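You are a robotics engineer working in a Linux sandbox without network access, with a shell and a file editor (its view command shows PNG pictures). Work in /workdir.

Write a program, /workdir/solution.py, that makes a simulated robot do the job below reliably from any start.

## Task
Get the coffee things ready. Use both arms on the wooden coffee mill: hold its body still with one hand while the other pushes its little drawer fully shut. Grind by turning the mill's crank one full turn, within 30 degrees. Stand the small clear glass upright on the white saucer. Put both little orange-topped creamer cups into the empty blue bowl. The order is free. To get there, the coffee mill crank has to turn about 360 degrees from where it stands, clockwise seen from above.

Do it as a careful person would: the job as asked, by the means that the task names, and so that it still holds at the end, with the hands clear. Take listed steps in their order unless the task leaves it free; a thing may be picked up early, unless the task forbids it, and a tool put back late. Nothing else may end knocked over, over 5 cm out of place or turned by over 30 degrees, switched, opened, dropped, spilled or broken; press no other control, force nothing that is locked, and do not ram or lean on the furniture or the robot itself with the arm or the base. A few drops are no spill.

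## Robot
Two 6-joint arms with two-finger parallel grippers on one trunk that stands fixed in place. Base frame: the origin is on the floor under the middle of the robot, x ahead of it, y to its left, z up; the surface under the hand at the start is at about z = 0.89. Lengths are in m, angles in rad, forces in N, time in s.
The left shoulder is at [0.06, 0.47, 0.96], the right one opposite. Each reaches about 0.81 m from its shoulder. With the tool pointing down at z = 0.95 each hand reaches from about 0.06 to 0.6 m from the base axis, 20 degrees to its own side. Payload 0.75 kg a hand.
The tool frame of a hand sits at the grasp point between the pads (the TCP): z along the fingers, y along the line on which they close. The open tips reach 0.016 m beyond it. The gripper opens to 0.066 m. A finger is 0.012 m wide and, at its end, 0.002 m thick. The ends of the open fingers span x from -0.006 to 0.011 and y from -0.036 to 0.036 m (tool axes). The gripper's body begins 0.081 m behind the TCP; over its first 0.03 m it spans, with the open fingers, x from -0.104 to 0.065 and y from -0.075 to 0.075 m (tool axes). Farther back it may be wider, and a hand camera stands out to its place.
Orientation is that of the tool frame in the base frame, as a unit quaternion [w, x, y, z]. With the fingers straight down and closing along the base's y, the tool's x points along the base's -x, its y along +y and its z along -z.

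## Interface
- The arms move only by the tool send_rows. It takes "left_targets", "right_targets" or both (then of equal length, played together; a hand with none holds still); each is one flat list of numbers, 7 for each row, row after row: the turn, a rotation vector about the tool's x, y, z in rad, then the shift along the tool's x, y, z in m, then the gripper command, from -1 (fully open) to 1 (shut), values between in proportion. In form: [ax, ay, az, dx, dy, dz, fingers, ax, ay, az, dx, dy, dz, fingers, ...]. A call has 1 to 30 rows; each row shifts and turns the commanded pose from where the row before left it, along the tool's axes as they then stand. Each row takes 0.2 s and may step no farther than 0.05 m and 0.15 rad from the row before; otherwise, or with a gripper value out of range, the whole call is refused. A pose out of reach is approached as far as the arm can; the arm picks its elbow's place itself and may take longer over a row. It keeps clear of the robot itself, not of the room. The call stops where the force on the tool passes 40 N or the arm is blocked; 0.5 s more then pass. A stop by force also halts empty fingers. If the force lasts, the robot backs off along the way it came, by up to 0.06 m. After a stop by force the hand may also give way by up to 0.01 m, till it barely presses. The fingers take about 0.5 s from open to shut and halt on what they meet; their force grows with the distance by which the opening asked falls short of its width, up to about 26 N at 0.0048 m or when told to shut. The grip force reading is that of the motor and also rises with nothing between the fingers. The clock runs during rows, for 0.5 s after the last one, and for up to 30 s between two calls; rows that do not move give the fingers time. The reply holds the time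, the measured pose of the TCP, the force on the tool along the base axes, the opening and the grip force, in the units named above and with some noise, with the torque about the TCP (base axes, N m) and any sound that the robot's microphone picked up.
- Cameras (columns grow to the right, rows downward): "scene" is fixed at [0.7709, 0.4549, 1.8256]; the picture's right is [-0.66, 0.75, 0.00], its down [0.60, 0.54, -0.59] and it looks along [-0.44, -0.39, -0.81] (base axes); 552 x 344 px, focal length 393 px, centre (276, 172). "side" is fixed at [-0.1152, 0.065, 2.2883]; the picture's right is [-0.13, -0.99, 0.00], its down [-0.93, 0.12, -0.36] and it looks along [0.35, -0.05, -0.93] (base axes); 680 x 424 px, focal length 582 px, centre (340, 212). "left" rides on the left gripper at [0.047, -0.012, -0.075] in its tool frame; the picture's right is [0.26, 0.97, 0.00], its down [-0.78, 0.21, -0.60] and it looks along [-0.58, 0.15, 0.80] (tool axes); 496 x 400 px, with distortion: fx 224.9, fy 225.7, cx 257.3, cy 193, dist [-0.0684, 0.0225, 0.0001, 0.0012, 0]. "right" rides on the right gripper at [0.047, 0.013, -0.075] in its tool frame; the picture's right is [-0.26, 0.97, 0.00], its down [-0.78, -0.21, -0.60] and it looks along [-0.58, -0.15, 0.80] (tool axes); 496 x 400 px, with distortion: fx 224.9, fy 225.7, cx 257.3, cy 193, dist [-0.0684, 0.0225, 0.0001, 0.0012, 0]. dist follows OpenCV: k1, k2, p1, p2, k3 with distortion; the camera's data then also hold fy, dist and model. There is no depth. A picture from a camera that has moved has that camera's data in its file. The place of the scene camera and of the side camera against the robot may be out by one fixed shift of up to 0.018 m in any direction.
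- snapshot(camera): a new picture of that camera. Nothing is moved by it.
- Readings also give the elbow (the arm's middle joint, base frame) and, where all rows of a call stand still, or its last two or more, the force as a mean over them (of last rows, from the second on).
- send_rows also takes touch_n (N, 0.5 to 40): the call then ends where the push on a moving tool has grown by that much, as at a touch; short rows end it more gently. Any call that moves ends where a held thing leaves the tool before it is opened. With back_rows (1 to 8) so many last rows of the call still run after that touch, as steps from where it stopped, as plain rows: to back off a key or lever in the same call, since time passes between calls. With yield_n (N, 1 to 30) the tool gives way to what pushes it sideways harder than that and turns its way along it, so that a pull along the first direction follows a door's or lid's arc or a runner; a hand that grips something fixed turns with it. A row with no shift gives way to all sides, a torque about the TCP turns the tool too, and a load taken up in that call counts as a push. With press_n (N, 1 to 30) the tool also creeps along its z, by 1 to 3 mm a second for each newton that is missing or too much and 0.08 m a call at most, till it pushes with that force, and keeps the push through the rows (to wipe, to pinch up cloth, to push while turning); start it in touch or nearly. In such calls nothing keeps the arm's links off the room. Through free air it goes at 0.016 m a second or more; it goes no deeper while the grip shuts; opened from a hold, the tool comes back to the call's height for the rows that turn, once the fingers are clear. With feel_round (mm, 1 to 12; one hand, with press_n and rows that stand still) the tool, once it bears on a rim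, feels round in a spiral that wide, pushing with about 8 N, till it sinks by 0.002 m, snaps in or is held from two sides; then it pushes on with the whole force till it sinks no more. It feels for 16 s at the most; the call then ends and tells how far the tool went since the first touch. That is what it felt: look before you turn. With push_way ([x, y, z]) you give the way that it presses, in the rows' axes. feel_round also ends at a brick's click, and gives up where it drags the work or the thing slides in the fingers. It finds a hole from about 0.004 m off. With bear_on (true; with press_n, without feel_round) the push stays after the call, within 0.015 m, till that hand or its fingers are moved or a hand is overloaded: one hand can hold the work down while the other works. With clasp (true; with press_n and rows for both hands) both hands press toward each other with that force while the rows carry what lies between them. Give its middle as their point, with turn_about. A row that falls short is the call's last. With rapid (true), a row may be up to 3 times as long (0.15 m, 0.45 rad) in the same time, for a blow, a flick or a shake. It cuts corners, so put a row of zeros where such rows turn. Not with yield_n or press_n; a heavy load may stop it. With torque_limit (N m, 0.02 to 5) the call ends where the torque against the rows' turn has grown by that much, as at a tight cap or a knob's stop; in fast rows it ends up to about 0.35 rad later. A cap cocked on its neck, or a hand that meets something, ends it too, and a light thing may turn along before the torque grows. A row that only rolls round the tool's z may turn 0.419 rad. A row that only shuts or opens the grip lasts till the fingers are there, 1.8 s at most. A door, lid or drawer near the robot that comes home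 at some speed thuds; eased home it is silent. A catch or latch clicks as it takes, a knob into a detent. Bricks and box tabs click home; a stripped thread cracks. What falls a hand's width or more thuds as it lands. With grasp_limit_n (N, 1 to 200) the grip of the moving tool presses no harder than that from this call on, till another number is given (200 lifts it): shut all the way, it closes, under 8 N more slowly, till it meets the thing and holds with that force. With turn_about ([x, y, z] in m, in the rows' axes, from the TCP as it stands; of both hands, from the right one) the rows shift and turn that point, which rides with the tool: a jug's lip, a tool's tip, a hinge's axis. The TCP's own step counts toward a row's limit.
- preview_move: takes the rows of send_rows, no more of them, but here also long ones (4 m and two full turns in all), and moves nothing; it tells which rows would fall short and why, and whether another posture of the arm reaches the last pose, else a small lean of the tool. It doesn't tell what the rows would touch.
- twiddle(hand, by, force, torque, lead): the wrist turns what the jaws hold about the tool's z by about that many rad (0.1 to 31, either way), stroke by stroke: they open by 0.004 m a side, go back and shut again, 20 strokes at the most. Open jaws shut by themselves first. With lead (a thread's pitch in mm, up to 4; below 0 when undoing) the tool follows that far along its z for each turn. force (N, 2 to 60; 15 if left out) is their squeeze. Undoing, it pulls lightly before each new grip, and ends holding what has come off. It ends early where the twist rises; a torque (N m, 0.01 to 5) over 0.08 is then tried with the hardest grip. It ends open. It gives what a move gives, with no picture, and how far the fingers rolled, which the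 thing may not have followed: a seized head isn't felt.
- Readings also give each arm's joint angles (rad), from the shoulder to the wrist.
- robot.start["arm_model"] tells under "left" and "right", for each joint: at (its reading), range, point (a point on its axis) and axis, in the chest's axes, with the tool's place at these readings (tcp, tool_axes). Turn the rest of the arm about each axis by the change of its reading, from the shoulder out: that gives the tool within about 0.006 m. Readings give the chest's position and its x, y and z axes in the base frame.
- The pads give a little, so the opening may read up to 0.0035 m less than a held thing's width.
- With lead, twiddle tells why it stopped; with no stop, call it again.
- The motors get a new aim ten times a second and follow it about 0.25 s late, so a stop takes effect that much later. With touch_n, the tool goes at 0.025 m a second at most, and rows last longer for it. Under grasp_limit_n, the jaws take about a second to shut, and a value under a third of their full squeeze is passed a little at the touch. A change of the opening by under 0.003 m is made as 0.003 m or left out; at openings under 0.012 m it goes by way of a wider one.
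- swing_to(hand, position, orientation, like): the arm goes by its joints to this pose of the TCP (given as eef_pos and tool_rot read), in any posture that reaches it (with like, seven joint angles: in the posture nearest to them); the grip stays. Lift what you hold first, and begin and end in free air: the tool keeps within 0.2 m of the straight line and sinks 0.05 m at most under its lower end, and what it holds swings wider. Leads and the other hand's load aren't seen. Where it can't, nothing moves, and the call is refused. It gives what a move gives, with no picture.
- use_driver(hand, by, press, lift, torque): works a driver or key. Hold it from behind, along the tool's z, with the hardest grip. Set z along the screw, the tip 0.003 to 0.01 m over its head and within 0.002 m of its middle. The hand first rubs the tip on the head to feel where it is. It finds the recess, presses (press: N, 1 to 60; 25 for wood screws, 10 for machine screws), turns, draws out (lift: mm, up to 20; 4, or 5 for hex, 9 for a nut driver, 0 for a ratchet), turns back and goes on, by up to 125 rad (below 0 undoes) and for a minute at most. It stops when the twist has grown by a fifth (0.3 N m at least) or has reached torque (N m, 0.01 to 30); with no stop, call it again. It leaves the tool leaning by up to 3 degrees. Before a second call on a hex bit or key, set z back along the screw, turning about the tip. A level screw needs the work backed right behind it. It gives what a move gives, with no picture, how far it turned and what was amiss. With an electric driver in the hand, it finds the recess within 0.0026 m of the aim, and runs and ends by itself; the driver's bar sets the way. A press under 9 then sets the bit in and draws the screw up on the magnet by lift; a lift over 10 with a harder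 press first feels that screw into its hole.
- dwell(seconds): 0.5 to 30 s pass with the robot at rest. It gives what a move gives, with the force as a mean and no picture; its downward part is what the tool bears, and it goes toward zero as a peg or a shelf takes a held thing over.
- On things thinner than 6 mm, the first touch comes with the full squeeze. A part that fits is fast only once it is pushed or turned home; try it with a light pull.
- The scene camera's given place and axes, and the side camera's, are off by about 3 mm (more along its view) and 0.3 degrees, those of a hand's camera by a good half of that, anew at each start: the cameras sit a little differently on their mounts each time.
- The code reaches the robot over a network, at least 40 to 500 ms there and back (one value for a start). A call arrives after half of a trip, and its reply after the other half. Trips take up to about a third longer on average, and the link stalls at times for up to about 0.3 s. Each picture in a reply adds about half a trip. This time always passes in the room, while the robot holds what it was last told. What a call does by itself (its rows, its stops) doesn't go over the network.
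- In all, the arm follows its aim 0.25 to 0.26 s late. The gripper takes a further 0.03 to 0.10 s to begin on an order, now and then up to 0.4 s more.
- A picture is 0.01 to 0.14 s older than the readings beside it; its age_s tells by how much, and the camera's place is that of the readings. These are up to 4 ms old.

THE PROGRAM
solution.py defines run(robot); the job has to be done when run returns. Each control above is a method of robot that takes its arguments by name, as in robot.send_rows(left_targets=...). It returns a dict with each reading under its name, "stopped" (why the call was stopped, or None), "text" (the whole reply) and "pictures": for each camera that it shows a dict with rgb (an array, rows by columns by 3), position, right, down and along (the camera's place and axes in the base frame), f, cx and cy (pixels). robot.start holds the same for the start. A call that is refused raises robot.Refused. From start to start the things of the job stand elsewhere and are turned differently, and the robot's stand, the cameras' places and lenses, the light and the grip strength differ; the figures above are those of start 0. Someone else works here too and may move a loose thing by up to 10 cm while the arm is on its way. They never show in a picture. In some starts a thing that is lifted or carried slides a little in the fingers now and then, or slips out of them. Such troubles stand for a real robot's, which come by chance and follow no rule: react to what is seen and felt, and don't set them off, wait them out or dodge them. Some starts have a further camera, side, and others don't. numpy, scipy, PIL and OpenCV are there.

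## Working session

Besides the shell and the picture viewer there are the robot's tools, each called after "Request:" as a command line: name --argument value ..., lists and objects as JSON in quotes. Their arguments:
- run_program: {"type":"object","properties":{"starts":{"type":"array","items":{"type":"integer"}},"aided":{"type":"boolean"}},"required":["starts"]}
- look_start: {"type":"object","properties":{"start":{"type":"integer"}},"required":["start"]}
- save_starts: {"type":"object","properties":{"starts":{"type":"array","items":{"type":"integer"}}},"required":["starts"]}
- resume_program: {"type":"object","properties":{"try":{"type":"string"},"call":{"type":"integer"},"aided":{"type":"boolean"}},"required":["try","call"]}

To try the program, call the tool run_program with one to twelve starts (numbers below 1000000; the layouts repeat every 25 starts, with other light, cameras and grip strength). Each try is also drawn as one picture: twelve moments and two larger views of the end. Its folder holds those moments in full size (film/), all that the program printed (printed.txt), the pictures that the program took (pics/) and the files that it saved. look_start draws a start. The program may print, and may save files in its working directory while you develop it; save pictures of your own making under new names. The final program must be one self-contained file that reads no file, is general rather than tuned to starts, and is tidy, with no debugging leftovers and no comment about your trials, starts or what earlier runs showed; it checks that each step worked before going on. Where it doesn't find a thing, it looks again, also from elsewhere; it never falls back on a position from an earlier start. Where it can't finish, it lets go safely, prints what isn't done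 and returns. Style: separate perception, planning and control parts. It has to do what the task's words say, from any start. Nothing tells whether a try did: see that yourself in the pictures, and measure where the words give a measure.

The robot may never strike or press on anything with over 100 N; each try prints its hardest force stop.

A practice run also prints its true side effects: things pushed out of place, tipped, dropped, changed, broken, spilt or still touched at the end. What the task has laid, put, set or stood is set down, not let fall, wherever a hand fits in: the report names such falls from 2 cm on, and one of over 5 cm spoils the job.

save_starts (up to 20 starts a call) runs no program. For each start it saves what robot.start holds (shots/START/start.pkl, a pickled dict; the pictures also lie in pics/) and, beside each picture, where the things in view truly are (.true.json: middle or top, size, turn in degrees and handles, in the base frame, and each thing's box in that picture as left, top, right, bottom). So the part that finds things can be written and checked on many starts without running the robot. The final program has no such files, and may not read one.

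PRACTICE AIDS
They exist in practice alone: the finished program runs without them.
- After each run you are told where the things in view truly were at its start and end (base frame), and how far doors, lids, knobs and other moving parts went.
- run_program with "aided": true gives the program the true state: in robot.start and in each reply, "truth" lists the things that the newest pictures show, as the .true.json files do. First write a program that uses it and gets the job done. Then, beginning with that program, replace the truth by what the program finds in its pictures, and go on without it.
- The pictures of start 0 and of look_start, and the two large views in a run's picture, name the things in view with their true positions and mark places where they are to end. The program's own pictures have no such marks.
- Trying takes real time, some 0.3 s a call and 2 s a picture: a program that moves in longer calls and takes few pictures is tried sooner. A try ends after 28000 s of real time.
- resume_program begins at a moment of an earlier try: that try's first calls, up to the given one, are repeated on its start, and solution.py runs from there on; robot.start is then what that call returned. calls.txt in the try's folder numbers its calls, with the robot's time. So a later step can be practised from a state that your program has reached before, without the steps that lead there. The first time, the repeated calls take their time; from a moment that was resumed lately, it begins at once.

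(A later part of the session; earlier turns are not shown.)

```bash
cd /workdir; for s in 14 19 0 1; do echo == $s; grep -E "plan|tcp" runs/023_start$s/trace.txt | tail -9 | cut -c9-130; done
```

```text
== 14
    hover tcp [-46, 0, 113] aim [-47, 1, 110] [([-43, 0, 95], 1), ([13, 2, 27], 0)] bowl 0
    w47 tcp [-47, 2, 113] aim [-47, 2, 110] [([-44, 2, 95], 1), ([13, 2, 27], 0)] bowl 0
    w47 tcp [-46, 4, 95] aim [-46, 4, 90] [([-45, 4, 78], 5), ([13, 3, 29], 2)] bowl 2
    w47 tcp [-39, 4, 81] aim [-37, 3, 79] [([-43, 4, 67], 24), ([13, 2, 33], 8)] bowl 8
    w47 tcp [-33, 2, 77] aim [-32, 0, 72] [([-38, 2, 64], 36), ([12, 2, 29], 3)] bowl 3
    w47 tcp [-28, 1, 68] aim [-29, -1, 60] [([-35, 0, 58], 44), ([14, 3, 28], 1)] bowl 1
    w44 tcp [-26, 0, 52] aim [-25, -2, 48] [([-36, -3, 59], 52), ([14, 3, 27], 0)] bowl 0
    w56 tcp [-23, 1, 51] aim [-22, -2, 48] [([-36, -6, 59], 49), ([14, 5, 29], 3)] bowl 3
    w56 tcp [-33, 1, 127] aim [-35, 1, 128] [([-35, -4, 59], 50), ([14, 5, 27], 0)] bowl 0
== 19
    hover tcp [-43, 4, 109] aim [-43, 1, 106] [([14, -1, 27], 0), ([-46, 5, 98], 0)] bowl 0
    w46 tcp [-44, 3, 109] aim [-44, 1, 106] [([14, -1, 27], 0), ([-48, 4, 97], 0)] bowl 0
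    w46 tcp [-45, 1, 89] aim [-43, -2, 85] [([14, -1, 29], 3), ([-50, 3, 77], 6)] bowl 3
    w46 tcp [-36, 0, 82] aim [-35, -3, 76] [([14, 0, 30], 4), ([-46, 1, 73], 20)] bowl 4
    w46 tcp [-29, -2, 69] aim [-29, -3, 64] [([14, 0, 33], 7), ([-44, 0, 64], 37)] bowl 7
    w46 tcp [-24, -2, 60] aim [-24, -2, 56] [([15, 1, 32], 6), ([-42, -1, 59], 51)] bowl 6
    w46 tcp [-19, -2, 58] aim [-21, -1, 47] [([15, 0, 27], 0), ([-38, -1, 60], 58)] bowl 0
    w55 tcp [-19, -2, 58] aim [-22, 0, 47] [([15, 1, 27], 0), ([-38, 0, 60], 56)] bowl 0
    w55 tcp [-29, -2, 136] aim [-31, -2, 136] [([15, 1, 27], 0), ([-38, 0, 60], 56)] bowl 0
== 0
    hover tcp [-45, -2, 109] aim [-45, 0, 108] [([-45, -2, 94], 0), ([15, 0, 27], 0)] bowl 0
    w47 tcp [-44, 0, 109] aim [-45, 2, 108] [([-45, -2, 95], 0), ([15, 0, 27], 0)] bowl 0
    w47 tcp [-46, 3, 91] aim [-46, 5, 90] [([-47, 1, 76], 0), ([15, 0, 27], 0)] bowl 0
    w47 tcp [-39, 4, 82] aim [-39, 4, 81] [([-40, 2, 67], 0), ([16, -1, 27], 0)] bowl 0
    w47 tcp [-33, 4, 73] aim [-33, 2, 72] [([-33, 3, 58], 0), ([16, -1, 27], 0)] bowl 0
    w47 tcp [-27, 2, 64] aim [-27, 1, 62] [([-28, 0, 49], 0), ([18, -1, 29], 6)] bowl 0
    w47 tcp [-22, 2, 54] aim [-22, 1, 52] [([-22, 0, 39], 0), ([22, -1, 31], 16)] bowl 0
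    w56 tcp [-21, 1, 54] aim [-22, 1, 52] [([-21, 1, 34], 6), ([22, -1, 31], 15)] bowl 0
    w56 tcp [-30, 2, 130] aim [-33, 1, 132] [([-21, 1, 34], 6), ([22, -1, 31], 15)] bowl 0
== 1
    hover tcp [-41, -1, 107] aim [-40, -2, 107] [([-47, 1, 94], 1), ([16, -1, 27], 0)] bowl 0
    w45 tcp [-41, -1, 107] aim [-40, -3, 107] [([-47, 1, 94], 1), ([16, -1, 27], 0)] bowl 0
    w45 tcp [-41, -1, 92] aim [-39, -4, 91] [([-48, 1, 79], 3), ([15, 0, 28], 1)] bowl 1
    w45 tcp [-33, -3, 82] aim [-32, -6, 80] [([-43, 0, 71], 15), ([15, 0, 28], 1)] bowl 1
    w45 tcp [-27, -5, 75] aim [-28, -8, 70] [([-38, -2, 64], 15), ([15, 0, 27], 0)] bowl 0
    w45 tcp [-22, -5, 62] aim [-22, -8, 57] [([-32, -2, 50], 12), ([16, 2, 27], 0)] bowl 0
    w45 tcp [-16, -5, 51] aim [-15, -7, 48] [([-25, -2, 39], 9), ([22, 2, 31], 18)] bowl 0
    w56 tcp [-15, -4, 51] aim [-15, -7, 48] [([-21, -1, 34], 2), ([23, 3, 32], 20)] bowl 0
    w56 tcp [-27, -3, 127] aim [-27, -4, 129] [([-21, -1, 34], 2), ([23, 3, 32], 20)] bowl 0
```

```bash
cd /workdir && wc -l src/*.py && cat dev/build.sh && cat src/a_head.py src/b_shapes.py
```

```text
   36 src/a_head.py
  133 src/b_shapes.py
  119 src/c_view.py
  183 src/d_match.py
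  178 src/e_find.py
  285 src/f_plan.py
  146 src/g_moves.py
  211 src/h_control.py
  200 src/i_bench.py
  322 src/j_steps.py
 1813 total
#!/bin/bash
# build.sh [extra dev files...] : concatenates src/*.py and the extras into solution.py
cd /workdir
python - "$@" <<'P'
import glob,sys
parts=[open(f).read().strip('\n') for f in sorted(glob.glob('src/*.py'))+['dev/'+a for a in sys.argv[1:]]]
open('solution.py','w').write('\n\n\n'.join(parts)+'\n')
P
python -m py_compile solution.py && wc -l solution.py
"""Get the coffee things ready: creamer cups into the bowl, the mill's drawer shut
and its crank turned once, the glass onto the saucer.

The file has four parts: perception (where things are), planning (which poses the
hands take), control (moving the arms) and the steps of the job.
Lengths are in m, angles in rad, all in the robot's base frame unless stated.
"""
from dataclasses import dataclass, replace
from functools import cached_property, lru_cache, partial
from itertools import product

import cv2
import numpy as np
from scipy.spatial.transform import Rotation

UP = np.array([0.0, 0.0, 1.0])
TABLE_Z = 0.89


def heading(angle):
    """The level unit vector at this angle from the base's x axis."""
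    return np.array([np.cos(angle), np.sin(angle), 0.0])


def turn(rotvec):
    return cv2.Rodrigues(np.asarray(rotvec, float))[0]


def wrap(angle):
    return (angle + np.pi) % (2 * np.pi) - np.pi


def level_distance(a, b):
    return float(np.hypot(a[0] - b[0], a[1] - b[1]))


# ======================================================================================
# Perception: the shapes of the things
# ======================================================================================

CUP_HEIGHT, CUP_RADIUS, CUP_FOOT_RADIUS, LID_RADIUS = 0.042, 0.026, 0.017, 0.0245
GLASS_HEIGHT, GLASS_RADIUS, GLASS_FOOT_RADIUS = 0.09, 0.03, 0.025
SAUCER_HEIGHT, SAUCER_RADIUS, SAUCER_FLOOR = 0.023, 0.07, 0.007
BOWL_HEIGHT, BOWL_RADIUS = 0.059, 0.072
BOWL_INSIDE = np.array([(0.0315, 0.006), (0.047, 0.028), (0.065, BOWL_HEIGHT)])  # radius and height of its wall

# The mill in its own frame: x the way the drawer comes out, z up from the table.
MILL_TOP = 0.094
DRAWER_FRONT, DRAWER_MIDDLE = 0.059, 0.041
POST_X, POST_RADIUS = -0.061, 0.005
CRANK_RADIUS, KNOB_WAIST = 0.075, 0.228
KNOB_PROFILE = ((0.0053, 0.2), (0.0128, KNOB_WAIST), (0.0084, 0.2415))


@dataclass(frozen=True)
class Place:
    """Where a thing is. Only the mill has a drawer (how far out) and a crank (its heading)."""
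    foot: np.ndarray
    yaw: float = 0.0
    drawer: float = 0.0
    crank: float = 0.0

    def point(self, x, y, z):
        return self.foot + turn(UP * self.yaw) @ [x, y, z]

    def knob(self):
        return self.foot + CRANK_RADIUS * heading(self.crank) + KNOB_WAIST * UP


def lathe(profile, sides=32):
    """Corners of a convex solid that is round about z; the profile holds (radius, z) pairs."""
    a = np.arange(sides) * 2 * np.pi / sides
    return np.vstack([np.column_stack([r * np.cos(a), r * np.sin(a), np.full(sides, z)])
                      for r, z in profile])


def block(xs, ys, zs):
    return np.array([[x, y, z] for x in xs for y in ys for z in zs], float)


def along_x(corners, height):
    """A shape that was made about z, laid along x at this height."""
    return corners[:, [2, 0, 1]] + height * UP


def plate(half_width, bottom, top):
    return block((-half_width, half_width), (-half_width, half_width), (bottom, top))


def drawer_knob_parts(place):
    front = DRAWER_FRONT + place.drawer
    return [along_x(lathe(((0.011, front + 0.02), (0.0077, front + 0.026)), 16), DRAWER_MIDDLE)]


def post_parts(place):
    return [lathe(((POST_RADIUS, MILL_TOP), (POST_RADIUS, 0.163)), 12) + [POST_X, 0, 0]]


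def mill_parts(place):
    front = DRAWER_FRONT + place.drawer
    drawer = np.vstack([block((0, front - 0.006), (-0.0476, 0.0476), (0.0166, 0.066)),
                        block((0, front), (-0.0416, 0.0416), (0.0166, 0.066))])
    hopper = lathe(((0.0282, MILL_TOP), (0.0494, 0.1456)))
    bridge = along_x(lathe(((POST_RADIUS, POST_X + 0.01), (POST_RADIUS, -0.005)), 12), 0.1734)
    return [plate(0.07, 0, 0.0104), plate(0.06, 0.0104, 0.075), plate(0.066, 0.075, MILL_TOP),
            drawer, hopper, bridge, *drawer_knob_parts(place), *post_parts(place)]


def knob_parts(place):
    return [lathe(KNOB_PROFILE, 16) + CRANK_RADIUS * heading(place.crank - place.yaw)]


def finger_parts(opening):
    """The two fingers in the tool's frame."""
    corners = ((0.0065, 0, 0.016), (0.0065, 0.002, 0.016), (0.019, 0, -0.066),
               (0.019, 0.034, -0.066), (0.016, 0.034, -0.036))
    return [np.array([(sx * x, sy * (opening / 2 + y), z) for x, y, z in corners for sx in (-1, 1)])
            for sy in (-1, 1)]


@dataclass(frozen=True)
class Outline:
    """The common outline of some convex parts, and the material that fills it."""
    parts: object
    material: str
    margin: float


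@dataclass(frozen=True)
class Kind:
    """A kind of round thing: its outlines, its size, how many of it there are, and the share of
    its outlines that a close look has to show."""
    name: str
    model: tuple
    foot_radius: float
    radius: float
    height: float
    count: int = 1
    support: float = 0.6

    def hull(self, foot):
        return foot + lathe(((self.foot_radius, 0), (self.radius, self.height)), 12)


def round_outline(material, margin, *profile):
    corners = lathe(profile, 64 if profile[0][0] > 0.05 else 32)
    return Outline(lambda place: [corners], material, margin)


LID = (LID_RADIUS, CUP_HEIGHT)
GLASS_OUTSIDE = ((GLASS_FOOT_RADIUS, 0), (GLASS_RADIUS, GLASS_HEIGHT))
GLASS_INSIDE = ((0.0215, 0.0085), (0.0265, GLASS_HEIGHT))

CUP = Kind("creamer cup", (round_outline("lid", 0.005, LID),), CUP_FOOT_RADIUS, CUP_RADIUS, CUP_HEIGHT, 2, 0.92)
BOWL = Kind("blue bowl", (round_outline("blue", 0.008, (BOWL_RADIUS, BOWL_HEIGHT)),), 0.03, BOWL_RADIUS, BOWL_HEIGHT)
SAUCER = Kind("saucer", (round_outline("white", 0.008, (SAUCER_RADIUS, SAUCER_HEIGHT)),),
              0.04, SAUCER_RADIUS, SAUCER_HEIGHT)
GLASS = Kind("glass", (round_outline("glass", 0.003, *GLASS_OUTSIDE), round_outline("glass", 0.003, *GLASS_INSIDE),
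                       round_outline("glass floor", 0.003, (0.021, 0.0085))),
             GLASS_FOOT_RADIUS, GLASS_RADIUS, GLASS_HEIGHT)
CUP_FROM_LOW_DOWN = replace(CUP, support=0.65, model=(
    round_outline("shiny lid", 0.002, LID),
    round_outline("anything", 0.002, LID),
    round_outline("anything", 0.002, (CUP_FOOT_RADIUS, 0), (CUP_RADIUS - 0.0005, CUP_HEIGHT))))
GLASS_ON_SAUCER = replace(GLASS, model=(round_outline("glass on white", 0.003, *GLASS_OUTSIDE), GLASS.model[0]))
MILL = (Outline(mill_parts, "wood", 0.005),)
MILL_FROM_FRONT = MILL + (Outline(drawer_knob_parts, "anything", 0.002),)
MILL_FROM_BEHIND = MILL + (Outline(post_parts, "anything", 0.002),)
KNOB = (Outline(knob_parts, "knob", 0.003),)
```

```bash
cd /workdir && cat src/f_plan.py
```

```text
# ======================================================================================
# Planning: poses, reach and room
# ======================================================================================

FULL_OPENING = 0.066
FINGERTIPS = 0.016
ROOM = 0.025  # the gap that plans try to keep between the arm and the things


@dataclass(frozen=True)
class Pose:
    """A pose of the TCP. The fingers close along a level line and point `tilt` away from
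    straight down, toward the heading `yaw`."""
    position: np.ndarray
    yaw: float
    tilt: float

    @cached_property
    def axes(self):
        level, down = np.sin(self.tilt), np.cos(self.tilt)
        ahead = heading(self.yaw)
        return np.column_stack([-down * ahead - level * UP, heading(self.yaw + np.pi / 2), level * ahead - down * UP])

    def points(self, local):
        return local @ self.axes.T + self.position

    def shifted(self, shift):
        return replace(self, position=self.position + shift)

    def backed(self, distance):
        return self.shifted(-distance * self.axes[:, 2])

    def steps_to(self, goal, step, angle):
        """Evenly spaced poses from just after this one up to the goal."""
        way, swing, tip = goal.position - self.position, wrap(goal.yaw - self.yaw), goal.tilt - self.tilt
        count = int(max(np.linalg.norm(way) / step, np.hypot(swing, tip) / angle)) + 1
        return [Pose(self.position + way * share, self.yaw + swing * share, self.tilt + tip * share)
                for share in np.arange(1, count + 1) / count]


def spaced(low, high, spacing):
    return np.linspace(low, high, int((high - low) / spacing) + 2)


def filled(*spans):
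    return block(*(spaced(low, high, 0.014) for low, high in spans))


@lru_cache(maxsize=None)
def hand_points(opening, spacing=0.012):
    """Points all over the hand, in the tool's frame: rail, mount, camera and, this far apart, the fingers."""
    parts = [filled((-0.022, 0.022), (-0.075, 0.075), (-0.111, -0.08)),
             filled((-0.104, -0.03), (-0.028, 0.028), (-0.12, -0.078)),
             filled((0.03, 0.065), (-0.024, 0.024), (-0.1, -0.083)),
             filled((0.04, 0.057), (-0.024, 0.024), (-0.075, -0.068))]
    for z in spaced(-0.075, FINGERTIPS, spacing):
        width = np.interp(z, (-0.066, -0.036, FINGERTIPS), (0.019, 0.016, 0.0065))
        across = opening / 2 + spaced(0, np.interp(z, (-0.036, FINGERTIPS), (0.034, 0.002)), spacing)
        parts.append(block((-width, width), (*across, *-across), (z,)))
    return np.vstack(parts)


@dataclass(frozen=True)
class Solid:
    """An upright obstacle: a rectangle (`half`, turned by `yaw`) grown by a radius that may
    change from its bottom to its top. With no rectangle it is a cylinder or a cone."""
    foot: np.ndarray
    heights: tuple
    radii: tuple = (0.0, 0.0)
    half: tuple = (0.0, 0.0)
    yaw: float = 0.0

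    def distances(self, points):
        local = points - self.foot
        cos, sin = np.cos(self.yaw), np.sin(self.yaw)
        x = np.abs(local[:, 0] * cos + local[:, 1] * sin) - self.half[0]
        y = np.abs(local[:, 1] * cos - local[:, 0] * sin) - self.half[1]
        aside = outside_by(x, y) - np.interp(local[:, 2], self.heights, self.radii)
        return outside_by(aside, np.maximum(self.heights[0] - local[:, 2], local[:, 2] - self.heights[1]))


def outside_by(a, b):
    """The signed distance from a corner, given those from its two faces."""
    return np.hypot(np.maximum(a, 0), np.maximum(b, 0)) + np.minimum(np.maximum(a, b), 0)


@dataclass(frozen=True)
class Basin:
    """The bowl as a hollow obstacle. A hand that reaches into it has to make do with a few
    millimetres of room, so its distances count for more."""
    foot: np.ndarray

    def distances(self, points):
        local = points - self.foot
        radius, height = np.hypot(local[:, 0], local[:, 1]), local[:, 2]
        aside = np.maximum(0.85 * (bowl_width(height) - radius), radius - BOWL_RADIUS)
        return 8 * outside_by(aside, height - BOWL_HEIGHT)


def bowl_width(height):
    """The radius of the bowl's inside at this height."""
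    return np.interp(height, *BOWL_INSIDE.T[::-1])


TABLE = Solid(TABLE_Z * UP, (-0.5, -0.01), half=(3, 3))
CLUTTER = replace(TABLE, heights=(-0.5, 0.135))  # where other things of the kitchen may stand


def pillar(kind, foot):
    return Solid(foot, (-0.1, kind.height), (kind.radius, kind.radius))


def mill_solids(mill):
    """The mill without its crank."""
    front = DRAWER_FRONT + mill.drawer
    return [Solid(mill.foot, (-0.1, MILL_TOP), half=(0.066, 0.066), yaw=mill.yaw),
            Solid(mill.point(front / 2, 0, 0), (-0.1, 0.066), half=(front / 2, 0.048), yaw=mill.yaw),
            Solid(mill.point(front + 0.01, 0, 0), (0.03, 0.052), (0.011, 0.011), (0.005, 0), mill.yaw),
            Solid(mill.foot, (MILL_TOP, 0.146), (0.028, 0.05)),
            Solid(mill.point(POST_X / 2, 0, 0), (0.168, 0.179), (0.005, 0.005), (-POST_X / 2, 0), mill.yaw)]


def crank_solids(mill):
    """The crank's arm and its knob, or all that they sweep while their heading is unknown."""
    if np.isnan(mill.crank):
        return [Solid(mill.foot, (0.18, 0.242), (CRANK_RADIUS + 0.013,) * 2)]
    middle = (mill.foot + mill.knob()) / 2
    return [Solid(np.append(middle[:2], mill.foot[2]), (0.18, 0.2), (0.007, 0.007), (CRANK_RADIUS / 2, 0), mill.crank),
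            Solid(mill.knob(), (-0.03, 0.014), (0.013, 0.013))]


class Arm:
    """The build of one arm: what it reaches, and what it comes near."""

    def __init__(self, start, side):
        model = start["arm_model"][side]
        shoulder, elbow, wrist = np.array(model["point"])[[1, 3, 5]]
        self.shoulder = shoulder + start["chest position"]
        self.upper, self.fore = np.linalg.norm(elbow - shoulder), np.linalg.norm(wrist - elbow)
        self.hand = np.linalg.norm(model["tcp"] - wrist)
        self.longest = self.upper + self.fore - 0.01

    def bearing(self, point):
        return np.arctan2(point[1] - self.shoulder[1], point[0] - self.shoulder[0])

    def to_wrist(self, pose):
        return pose.position - self.hand * pose.axes[:, 2] - self.shoulder

    def wrist_slack(self, pose):
        """By how much the hand may point higher. It has to point lower than the forearm or well to
        its side, for else the wrist passes through straight and winds up against its ends."""
        fore = self.forearm(pose)
        aside = heading(np.arctan2(fore[1], fore[0]) + np.pi / 2)
        return pose.axes[:, 2] @ np.cross(aside, fore) + 0.6 * abs(pose.axes[:, 2] @ aside) - 0.18

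    def within_reach(self, pose):
        """The pose, steeper if the wrist needs that, and drawn toward the shoulder if it lies too far out."""
        for _ in range(4):
            wrist = self.to_wrist(pose)
            level = np.hypot(wrist[0], wrist[1])
            excess = level - np.sqrt(max(self.longest ** 2 - wrist[2] ** 2, 0.01))
            if excess > 0:
                pose = pose.shifted(-excess / level * wrist * [1, 1, 0])
            slack = self.wrist_slack(pose)
            if slack > -0.01:
                break
            pose = replace(pose, tilt=pose.tilt + 0.6 * slack)
        return pose

    def forearm(self, pose):
        """The way from the elbow, which stands up, to the wrist."""
        wrist = self.to_wrist(pose)
        stretch = np.linalg.norm(wrist)
        droop = np.arccos(np.clip((stretch ** 2 + self.fore ** 2 - self.upper ** 2) / (2 * stretch * self.fore), -1, 1))
        slope = np.arcsin(wrist[2] / stretch) - droop
        return np.cos(slope) * heading(np.arctan2(wrist[1], wrist[0])) + np.sin(slope) * UP

    def elbow(self, pose):
        """The elbow's place, from the shoulder."""
        return self.to_wrist(pose) - self.fore * self.forearm(pose)

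    def stretch(self, pose):
        return np.linalg.norm(self.to_wrist(pose))

    def strain(self, pose):
        """How awkward a pose is: near full stretch, cramped, or with a straight wrist."""
        wrist = self.to_wrist(pose)
        stretch, level = np.linalg.norm(wrist), np.hypot(wrist[0], wrist[1])
        bend = np.arccos(np.clip(self.forearm(pose) @ pose.axes[:, 2], -1, 1))
        slack = self.wrist_slack(pose)
        if stretch > self.longest or stretch < 0.17 or level < 0.07 or bend > 1.9 or slack < 0:
            return np.inf
        return (0.8 * ramp(stretch, self.longest - 0.035, self.longest) ** 2 + 0.5 * ramp(level, 0.16, 0.07) ** 2
                + 0.5 * ramp(stretch, 0.23, 0.17) ** 2 + 0.4 * ramp(slack, 0.15, 0.0) ** 2)

    def gaps(self, pose, local_points, solids):
        """For each solid, how near the hand (with its load) and the forearm come to it."""
        wrist = self.shoulder + self.to_wrist(pose)
        links = np.vstack([wrist + np.outer(np.linspace(0, 0.08, 4), pose.axes[:, 2]),
                           wrist - np.outer(np.linspace(0.03, self.fore, 8), self.forearm(pose))])
        points = np.vstack([links, pose.points(local_points)])
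        girth = np.where(np.arange(len(points)) < len(links), 0.035, 0)
        return np.array([(solid.distances(points) - girth).min() for solid in solids])

    def cost(self, poses, opening, solids, spacing=0.012):
        """The cost of passing through these poses; infinite if one is out of reach or collides."""
        strain = max(self.strain(pose) for pose in poses)
        if np.isinf(strain):
            return strain
        points = hand_points(opening, spacing)
        return strain + crowding(np.min([self.gaps(pose, points, solids) for pose in poses], axis=0))


def crowding(gaps):
    return np.inf if gaps.min() < -0.004 else float((np.maximum(1 - gaps / ROOM, 0) ** 2).sum())


def cheapest(options):
    """The best of some (cost, plan) pairs, or (infinity, None)."""
    cost, plan = min(options, key=lambda option: option[0], default=(np.inf, None))
    return cost, plan if np.isfinite(cost) else None


def cheapest_lazily(options, further_cost):
    """Like `cheapest`, with a further cost that is reckoned only for the plans that can still win."""
    least = np.inf, None
    for cost, plan in sorted(options, key=lambda option: option[0]):
        if cost < least[0]:
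            least = cheapest([least, (cost + further_cost(plan), plan)])
    return least


def plan_route(arm, start, goal, local_points, solids):
    """Poses that lead from the start to the goal clear of the solids: straight if there is room,
    else higher up or round by the side."""
    way = goal.position - start.position
    aside = heading(np.arctan2(way[1], way[0]) + np.pi / 2)
    ends = [arm.gaps(pose, local_points, solids) for pose in (start, goal)]
    wanted = np.minimum(ROOM, np.minimum(*ends) - 0.002)

    def rated(corners):
        corners = [start] + [arm.within_reach(pose) for pose in corners] + [goal]
        legs = list(zip(corners, corners[1:]))
        passed = [arm.within_reach(pose) for a, b in legs for pose in a.steps_to(b, 0.025, 0.2)]
        gaps = np.min([arm.gaps(pose, local_points, solids) for pose in passed], axis=0)
        length = sum(np.linalg.norm(b.position - a.position) for a, b in legs)
        return length + 30 * np.maximum(wanted - gaps, 0).sum(), corners[1:]

    straight = rated([])
    if straight[0] <= np.linalg.norm(way) + 1e-6:
        return straight[1]
    options = [straight]
    for rise in (0.0, 0.04, 0.09, 0.16, 0.25):
        height = max(start.position[2], goal.position[2]) + rise
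        if rise and height > TABLE_Z + 0.42:
            break
        first, last = (pose.shifted((height - pose.position[2]) * UP) for pose in (start, goal))
        middle = Pose((first.position + last.position) / 2, start.yaw + wrap(goal.yaw - start.yaw) / 2,
                      (start.tilt + goal.tilt) / 2)
        options += [rated([first, middle.shifted(detour * aside), last]) for detour in (0, -0.06, 0.06, -0.13, 0.13)]
    return cheapest(options)[1]


def degrees(first, last, step):
    return np.radians(np.arange(first, last + 1, step))


def plan_look(arm, point, distance, solids, sight, slant):
    """A pose whose camera has the point this far off in the clear part of its picture, as
    (cost, pose). It looks toward the heading `sight` and by `slant` away from straight down,
    as far as reach and room allow, and stays over whatever else may stand on the table."""
    solids = solids + [CLUTTER]
    inward = np.sign(arm.shoulder[1])
    camera, clear = np.array([0.047, -0.012 * inward, -0.075]), np.array([-0.19, 0.2 * inward, 0.96])

    def rated(yaw, tilt, back):
        axes = Pose(point, yaw, tilt).axes
        ray = axes @ clear
        pose = Pose(point - axes @ camera - (distance + back) * ray, yaw, tilt)
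        swing, lean = wrap(np.arctan2(ray[1], ray[0]) - sight), np.arccos(-ray[2]) - slant
        return swing ** 2 + lean ** 2 + 4 * back, pose

    options = product(arm.bearing(point) + degrees(-90, 90, 10), degrees(-10, 70, 10), (0, 0.03, 0.06, 0.1, 0.15))
    return cheapest_lazily([rated(*option) for option in options],
                           lambda pose: arm.cost([pose, pose.shifted(-0.015 * UP)], FULL_OPENING, solids))
```

```bash
cd /workdir && cat src/j_steps.py
```

```text
# ======================================================================================
# The job: the cups and the glass
# ======================================================================================

class Carry:
    """Takes one thing from the table to its holder."""
    kind = close_up = None

    def __init__(self, bench):
        self.bench, self.scene = bench, bench.scene
        self.grip, self.holder = GRIPS[self.kind], HOLDERS[self.kind]
        self.hand = self.grasp = None

    def run(self):
        foot = self.bench.find(self.kind)
        solids = self.scene.solids(without=[foot])
        self.hand, self.grasp = self.bench.choose(
            lambda hand: plan_carry(hand.arm, self.kind, foot, partial(self.plan_release, hand.arm), solids, self.bench.bias))
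        self.bench.park(self.bench.other(self.hand))
        self.hand.open()
        self.bench.travel(self.hand, self.grip.above(self.grasp))
        self.scene.forget(self.kind, foot, 0.03)
        try:
            self.pick_up()
            self.bring()
            self.set_down()
        except Setback:
            self.give_up()
            raise

    def pick_up(self):
        hand = self.hand
        self.aim_anew()
        hand.follow([self.grip.short_of(self.grasp, 0.05)], 0.012)
        self.aim_anew()
        hand.approach(partial(self.grip.short_of, self.grasp), 0, 0.05)
        hand.shut(self.grip.force)
        if not self.grip.openings[0] < hand.opening < self.grip.openings[1]:
            raise Setback(f"the fingers missed the {self.kind.name}")
        hand.load = self.kind
        hand.shift(0.03 * UP)

    def aim_anew(self):
        foot = self.grasp.position - self.grip.height * UP
        seen = locate_ahead(self.hand.view(), self.close_up, foot)
        if seen is None:
            raise Setback(f"the {self.kind.name} is no longer in front of the hand")
        self.grasp = replace(self.grasp, position=seen + self.grip.height * UP)

    def bring(self):
        """Brings the thing to just short of the holder, and sees from there where that is."""
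        for _ in range(3):
            known = self.scene.feet[self.holder][0]
            self.bench.travel(self.hand, self.hover(known), 0.02)
            seen = locate(self.hand.view(), self.holder, known, 0.12, least_seen=0.2)
            if not seen:
                break
            self.scene.note(self.holder, seen[0])
            if level_distance(seen[0], known) < 0.02:
                return
        raise Setback(f"the {self.holder.name} is not where it was")

    def release(self):
        return required(self.plan_release(self.hand.arm, self.grasp.tilt), f"set the {self.kind.name} down")

    def give_up(self):
        """Puts the thing back if it is still held, and gets clear."""
        hand = self.hand
        self.scene.note(self.kind, self.grasp.position - self.grip.height * UP)
        if hand.load and not hand.dropped():
            clear = TABLE_Z + self.holder.height + self.grip.height + 0.03
            hand.shift(max(clear - hand.pose.position[2], 0) * UP)
            self.bench.travel(hand, self.grasp.shifted(0.025 * UP), 0.02)
            hand.glide(self.grasp.shifted(0.008 * UP))
            hand.press(-UP, 0.03)
        hand.open()
        hand.shift(self.grip.short_of(hand.aim, 0.04).position - hand.aim.position, 0.06 * UP)


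class CupCarry(Carry):
    kind, close_up = CUP, CUP_FROM_LOW_DOWN

    def __init__(self, bench, inside):
        super().__init__(bench)
        self.offsets = [foot - self.scene.feet[BOWL][0] for foot in inside]

    def plan_release(self, arm, tilt):
        bowl = self.scene.feet[BOWL][0]
        inside = [bowl + offset for offset in self.offsets]
        return plan_cup_release(arm, bowl, inside, tilt, self.scene.solids(without=[bowl] + inside))

    def hover(self, bowl):
        entry = self.release()[0]
        return replace(entry, position=bowl - 0.045 * heading(entry.yaw) + (BOWL_HEIGHT + 0.018 + self.grip.height) * UP)

    def set_down(self):
        hand = self.hand
        entry, release = self.release()
        hand.follow([entry.shifted((hand.aim.position[2] - entry.position[2]) * UP)], 0.012)
        for pose in [entry] + entry.steps_to(release, 0.013, 1):
            hand.glide(pose)
        hand.open(CUP_RELEASE_OPENING)
        hand.shift(0.05 * UP, -0.03 * hand.aim.axes[:, 2])


class GlassCarry(Carry):
    kind, close_up = GLASS, GLASS

    def plan_release(self, arm, tilt):
        saucer = self.scene.feet[SAUCER][0]
        return plan_grip(arm, self.grip, saucer + SAUCER_FLOOR * UP, tilt, self.scene.solids(without=[saucer]))

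    def hover(self, saucer):
        release = self.release()
        return release.shifted(0.04 * UP - 0.05 * heading(release.yaw))

    def set_down(self):
        hand, release = self.hand, self.release()
        hand.follow([release.shifted(0.04 * UP), release.shifted(0.022 * UP)], 0.012)
        hand.glide(release.shifted(0.012 * UP))
        if not hand.press(-UP, 0.036):
            raise Setback("the glass met no saucer")
        hand.open()
        self.scene.note(GLASS, release.position - self.grip.height * UP)
        hand.shift(self.grip.short_of(hand.aim, 0.06).position - hand.aim.position, 0.04 * UP)


def cups_in_bowl(bench):
    """Looks into the bowl, and gives the feet of the cups in it."""
    scene = bench.scene
    bowl = bench.find(BOWL)
    _, offsets = best(locate_in_bowl(view, bowl) for view in [bench.last_view] + bench.fixed_views())
    inside = [bowl + offset for offset in offsets]
    scene.feet[CUP] = (inside + scene.loose(CUP))[:CUP.count]
    return inside


def put_cups_in_bowl(bench):
    for carries_left in range(CUP.count, -1, -1):
        inside = cups_in_bowl(bench)
        if len(inside) == CUP.count:
            return
        if carries_left:
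            CupCarry(bench, inside).run()
    raise Setback("a creamer cup has not stayed in the bowl")


def glass_is_on_saucer(bench):
    saucer = bench.find(SAUCER)
    bench.scene.forget(GLASS, saucer, SAUCER_RADIUS)
    found = locate(bench.last_view, GLASS_ON_SAUCER, saucer + SAUCER_FLOOR * UP, 0.025, least_seen=0.3)
    for foot in found:
        bench.scene.note(GLASS, foot)
    return bool(found)


def stand_glass_on_saucer(bench):
    if not glass_is_on_saucer(bench):
        GlassCarry(bench).run()
        if not glass_is_on_saucer(bench):
            raise Setback("the glass doesn't stand on the saucer")


# ======================================================================================
# The job: the mill
# ======================================================================================

DRAWER_SHUT = 0.003
FULL_TURN, TURN_SLACK = 2 * np.pi, np.radians(10)


def shut_drawer(bench):
    if bench.check_mill().drawer < DRAWER_SHUT:
        return
    pusher = bench.nearer(bench.scene.mill.point(0.3, 0, 0))
    holder = bench.other(pusher)
    hold = come_to_post(bench, holder)
    try:
        holder.approach(hold.backed, 0, 0.07)
        holder.press(-UP, 0.03)
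        holder.shut(20)
        if not POST_RADIUS < holder.opening < 4 * POST_RADIUS:
            raise Setback("the fingers missed the post of the mill")
        push_drawer(bench, pusher)
    finally:
        holder.let_go(HOLD_OPENING)
    if bench.check_mill().drawer > DRAWER_SHUT:
        raise Setback("the drawer is still open")


def mill_in_front(bench, hand, model):
    """The mill as this hand sees it from close by."""
    found = locate_mill_ahead(hand.view(), model, bench.scene.mill)
    if found is None:
        raise Setback("the coffee mill is no longer in front of the hand")
    return found


def come_to_post(bench, hand):
    """Brings the hand before the post of the mill's frame, and gives the pose that holds it."""
    bench.check_mill(hand)
    hold = required(plan_hold(hand.arm, bench.check_crank(hand), bench.scene.solids(), bench.bias), "hold the mill")
    hand.open(HOLD_OPENING)
    bench.travel(hand, hold.backed(0.07))
    return replace(hold, position=mill_in_front(bench, hand, MILL_FROM_BEHIND).point(POST_X, 0, HOLD_HEIGHT))


def push_drawer(bench, hand):
    scene = bench.scene
    way = required(plan_push(hand.arm, scene.mill, scene.solids(mill=False) + crank_solids(scene.mill)), "push the drawer")
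    before = scene.mill.drawer + 0.045
    hand.open(PUSH_OPENING)
    bench.travel(hand, push_pose(scene.mill, before, *way))
    mill = mill_in_front(bench, hand, MILL_FROM_FRONT)
    try:
        hand.approach(lambda out: push_pose(mill, out, *way), 0.012, before)
        hand.press(-heading(mill.yaw), 0.045)
        scene.mill = replace(scene.mill, drawer=0.0)
    finally:
        hand.shift(0.05 * heading(mill.yaw))


class Grinding:
    """Turns the crank stroke by stroke, and keeps count of how far it has gone."""

    def __init__(self):
        self.first = None  # the crank's first angle against the mill's body
        self.turned = 0.0

    @property
    def remaining(self):
        return FULL_TURN - self.turned

    def count(self, bench, mill):
        angle = mill.crank - mill.yaw
        self.first = angle if self.first is None else self.first
        self.turned += wrap(self.first - angle - self.turned)
        bench.scene.mill = mill

    def __call__(self, bench):
        hand = bench.nearer(bench.scene.mill.foot)
        for slack in TURN_SLACK * np.array([1.4, 1.4, 2]):
            bench.check_mill(hand)
            self.count(bench, bench.check_crank(hand))
            if self.remaining < slack:
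                return
            hand = self.go_round(bench, hand)
        raise Setback("the crank doesn't come round")

    def go_round(self, bench, last):
        """Makes strokes till the turn is full, and gives the hand that made the last one."""
        def plan(hand):
            cost, stroke = plan_stroke(hand.arm, bench.scene.mill, self.remaining, bench.scene.solids(mill=False))
            return cost + 0.4 * (hand is not last), stroke

        for _ in range(12):
            if self.remaining < TURN_SLACK:
                break
            hand, stroke = bench.choose(plan)
            if hand is not last:
                bench.check_mill(hand)
            self.make_stroke(bench, hand, stroke)
            last = hand
        return last

    def see_knob(self, bench, hand):
        """Counts up to where the knob is now. Gives the mill, shifted to carry it just there."""
        scene = bench.scene
        knob = locate_knob(hand.view(), scene.mill)
        if knob is None:
            raise Setback("the crank's knob is not in front of the hand")
        self.count(bench, with_knob(scene.mill, knob))
        return replace(scene.mill, foot=scene.mill.foot + knob - scene.mill.knob())

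    def make_stroke(self, bench, hand, stroke):
        hand.open(KNOB_OPENING)
        bench.travel(hand, stroke.at(bench.scene.mill, 0)[0].backed(KNOB_SHORT))
        mill = self.see_knob(bench, hand)
        if self.remaining < TURN_SLACK:
            return
        stroke = replace(stroke, sweep=min(stroke.sweep, self.remaining))
        try:
            hand.approach(stroke.at(mill, 0)[0].backed, 0, KNOB_SHORT)
            hand.shut(12)
            if not 0.016 < hand.opening < 0.032:
                raise Setback("the fingers missed the crank's knob")
            lag = hand.aim.position - hand.pose.position
            hand.follow([stroke.at(mill, share)[0].shifted(lag) for share in np.linspace(0, 1, 9)[1:]], 0.012)
            self.count(bench, replace(bench.scene.mill, crank=with_knob(mill, hand.pose.position).crank))
        finally:
            hand.let_go(KNOB_OPENING)
        self.see_knob(bench, hand)


# ======================================================================================
# The job as a whole
# ======================================================================================

def attempt(bench, step):
    """Does a step, looking over the table anew after each setback. True if it is done."""
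    for bench.bias in (0.0, 0.35, -0.35, 0.15, -0.15, 0.0):
        try:
            if not bench.scene.complete():
                bench.survey()
            step(bench)
            return True
        except Setback as setback:
            print("Setback:", setback)
    return False


def run(robot):
    bench = Bench(robot)
    steps = {"the creamer cups are not in the bowl": put_cups_in_bowl,
             "the glass is not to be seen": lambda bench: bench.find(GLASS),
             "the mill's drawer is not shut": shut_drawer,
             "the crank has not gone round": Grinding(),
             "the glass is not on the saucer": stand_glass_on_saucer,
             "the hands are not back at rest": Bench.park_both}
    for complaint, step in steps.items():
        if not attempt(bench, step):
            print("Not done:", complaint)
```

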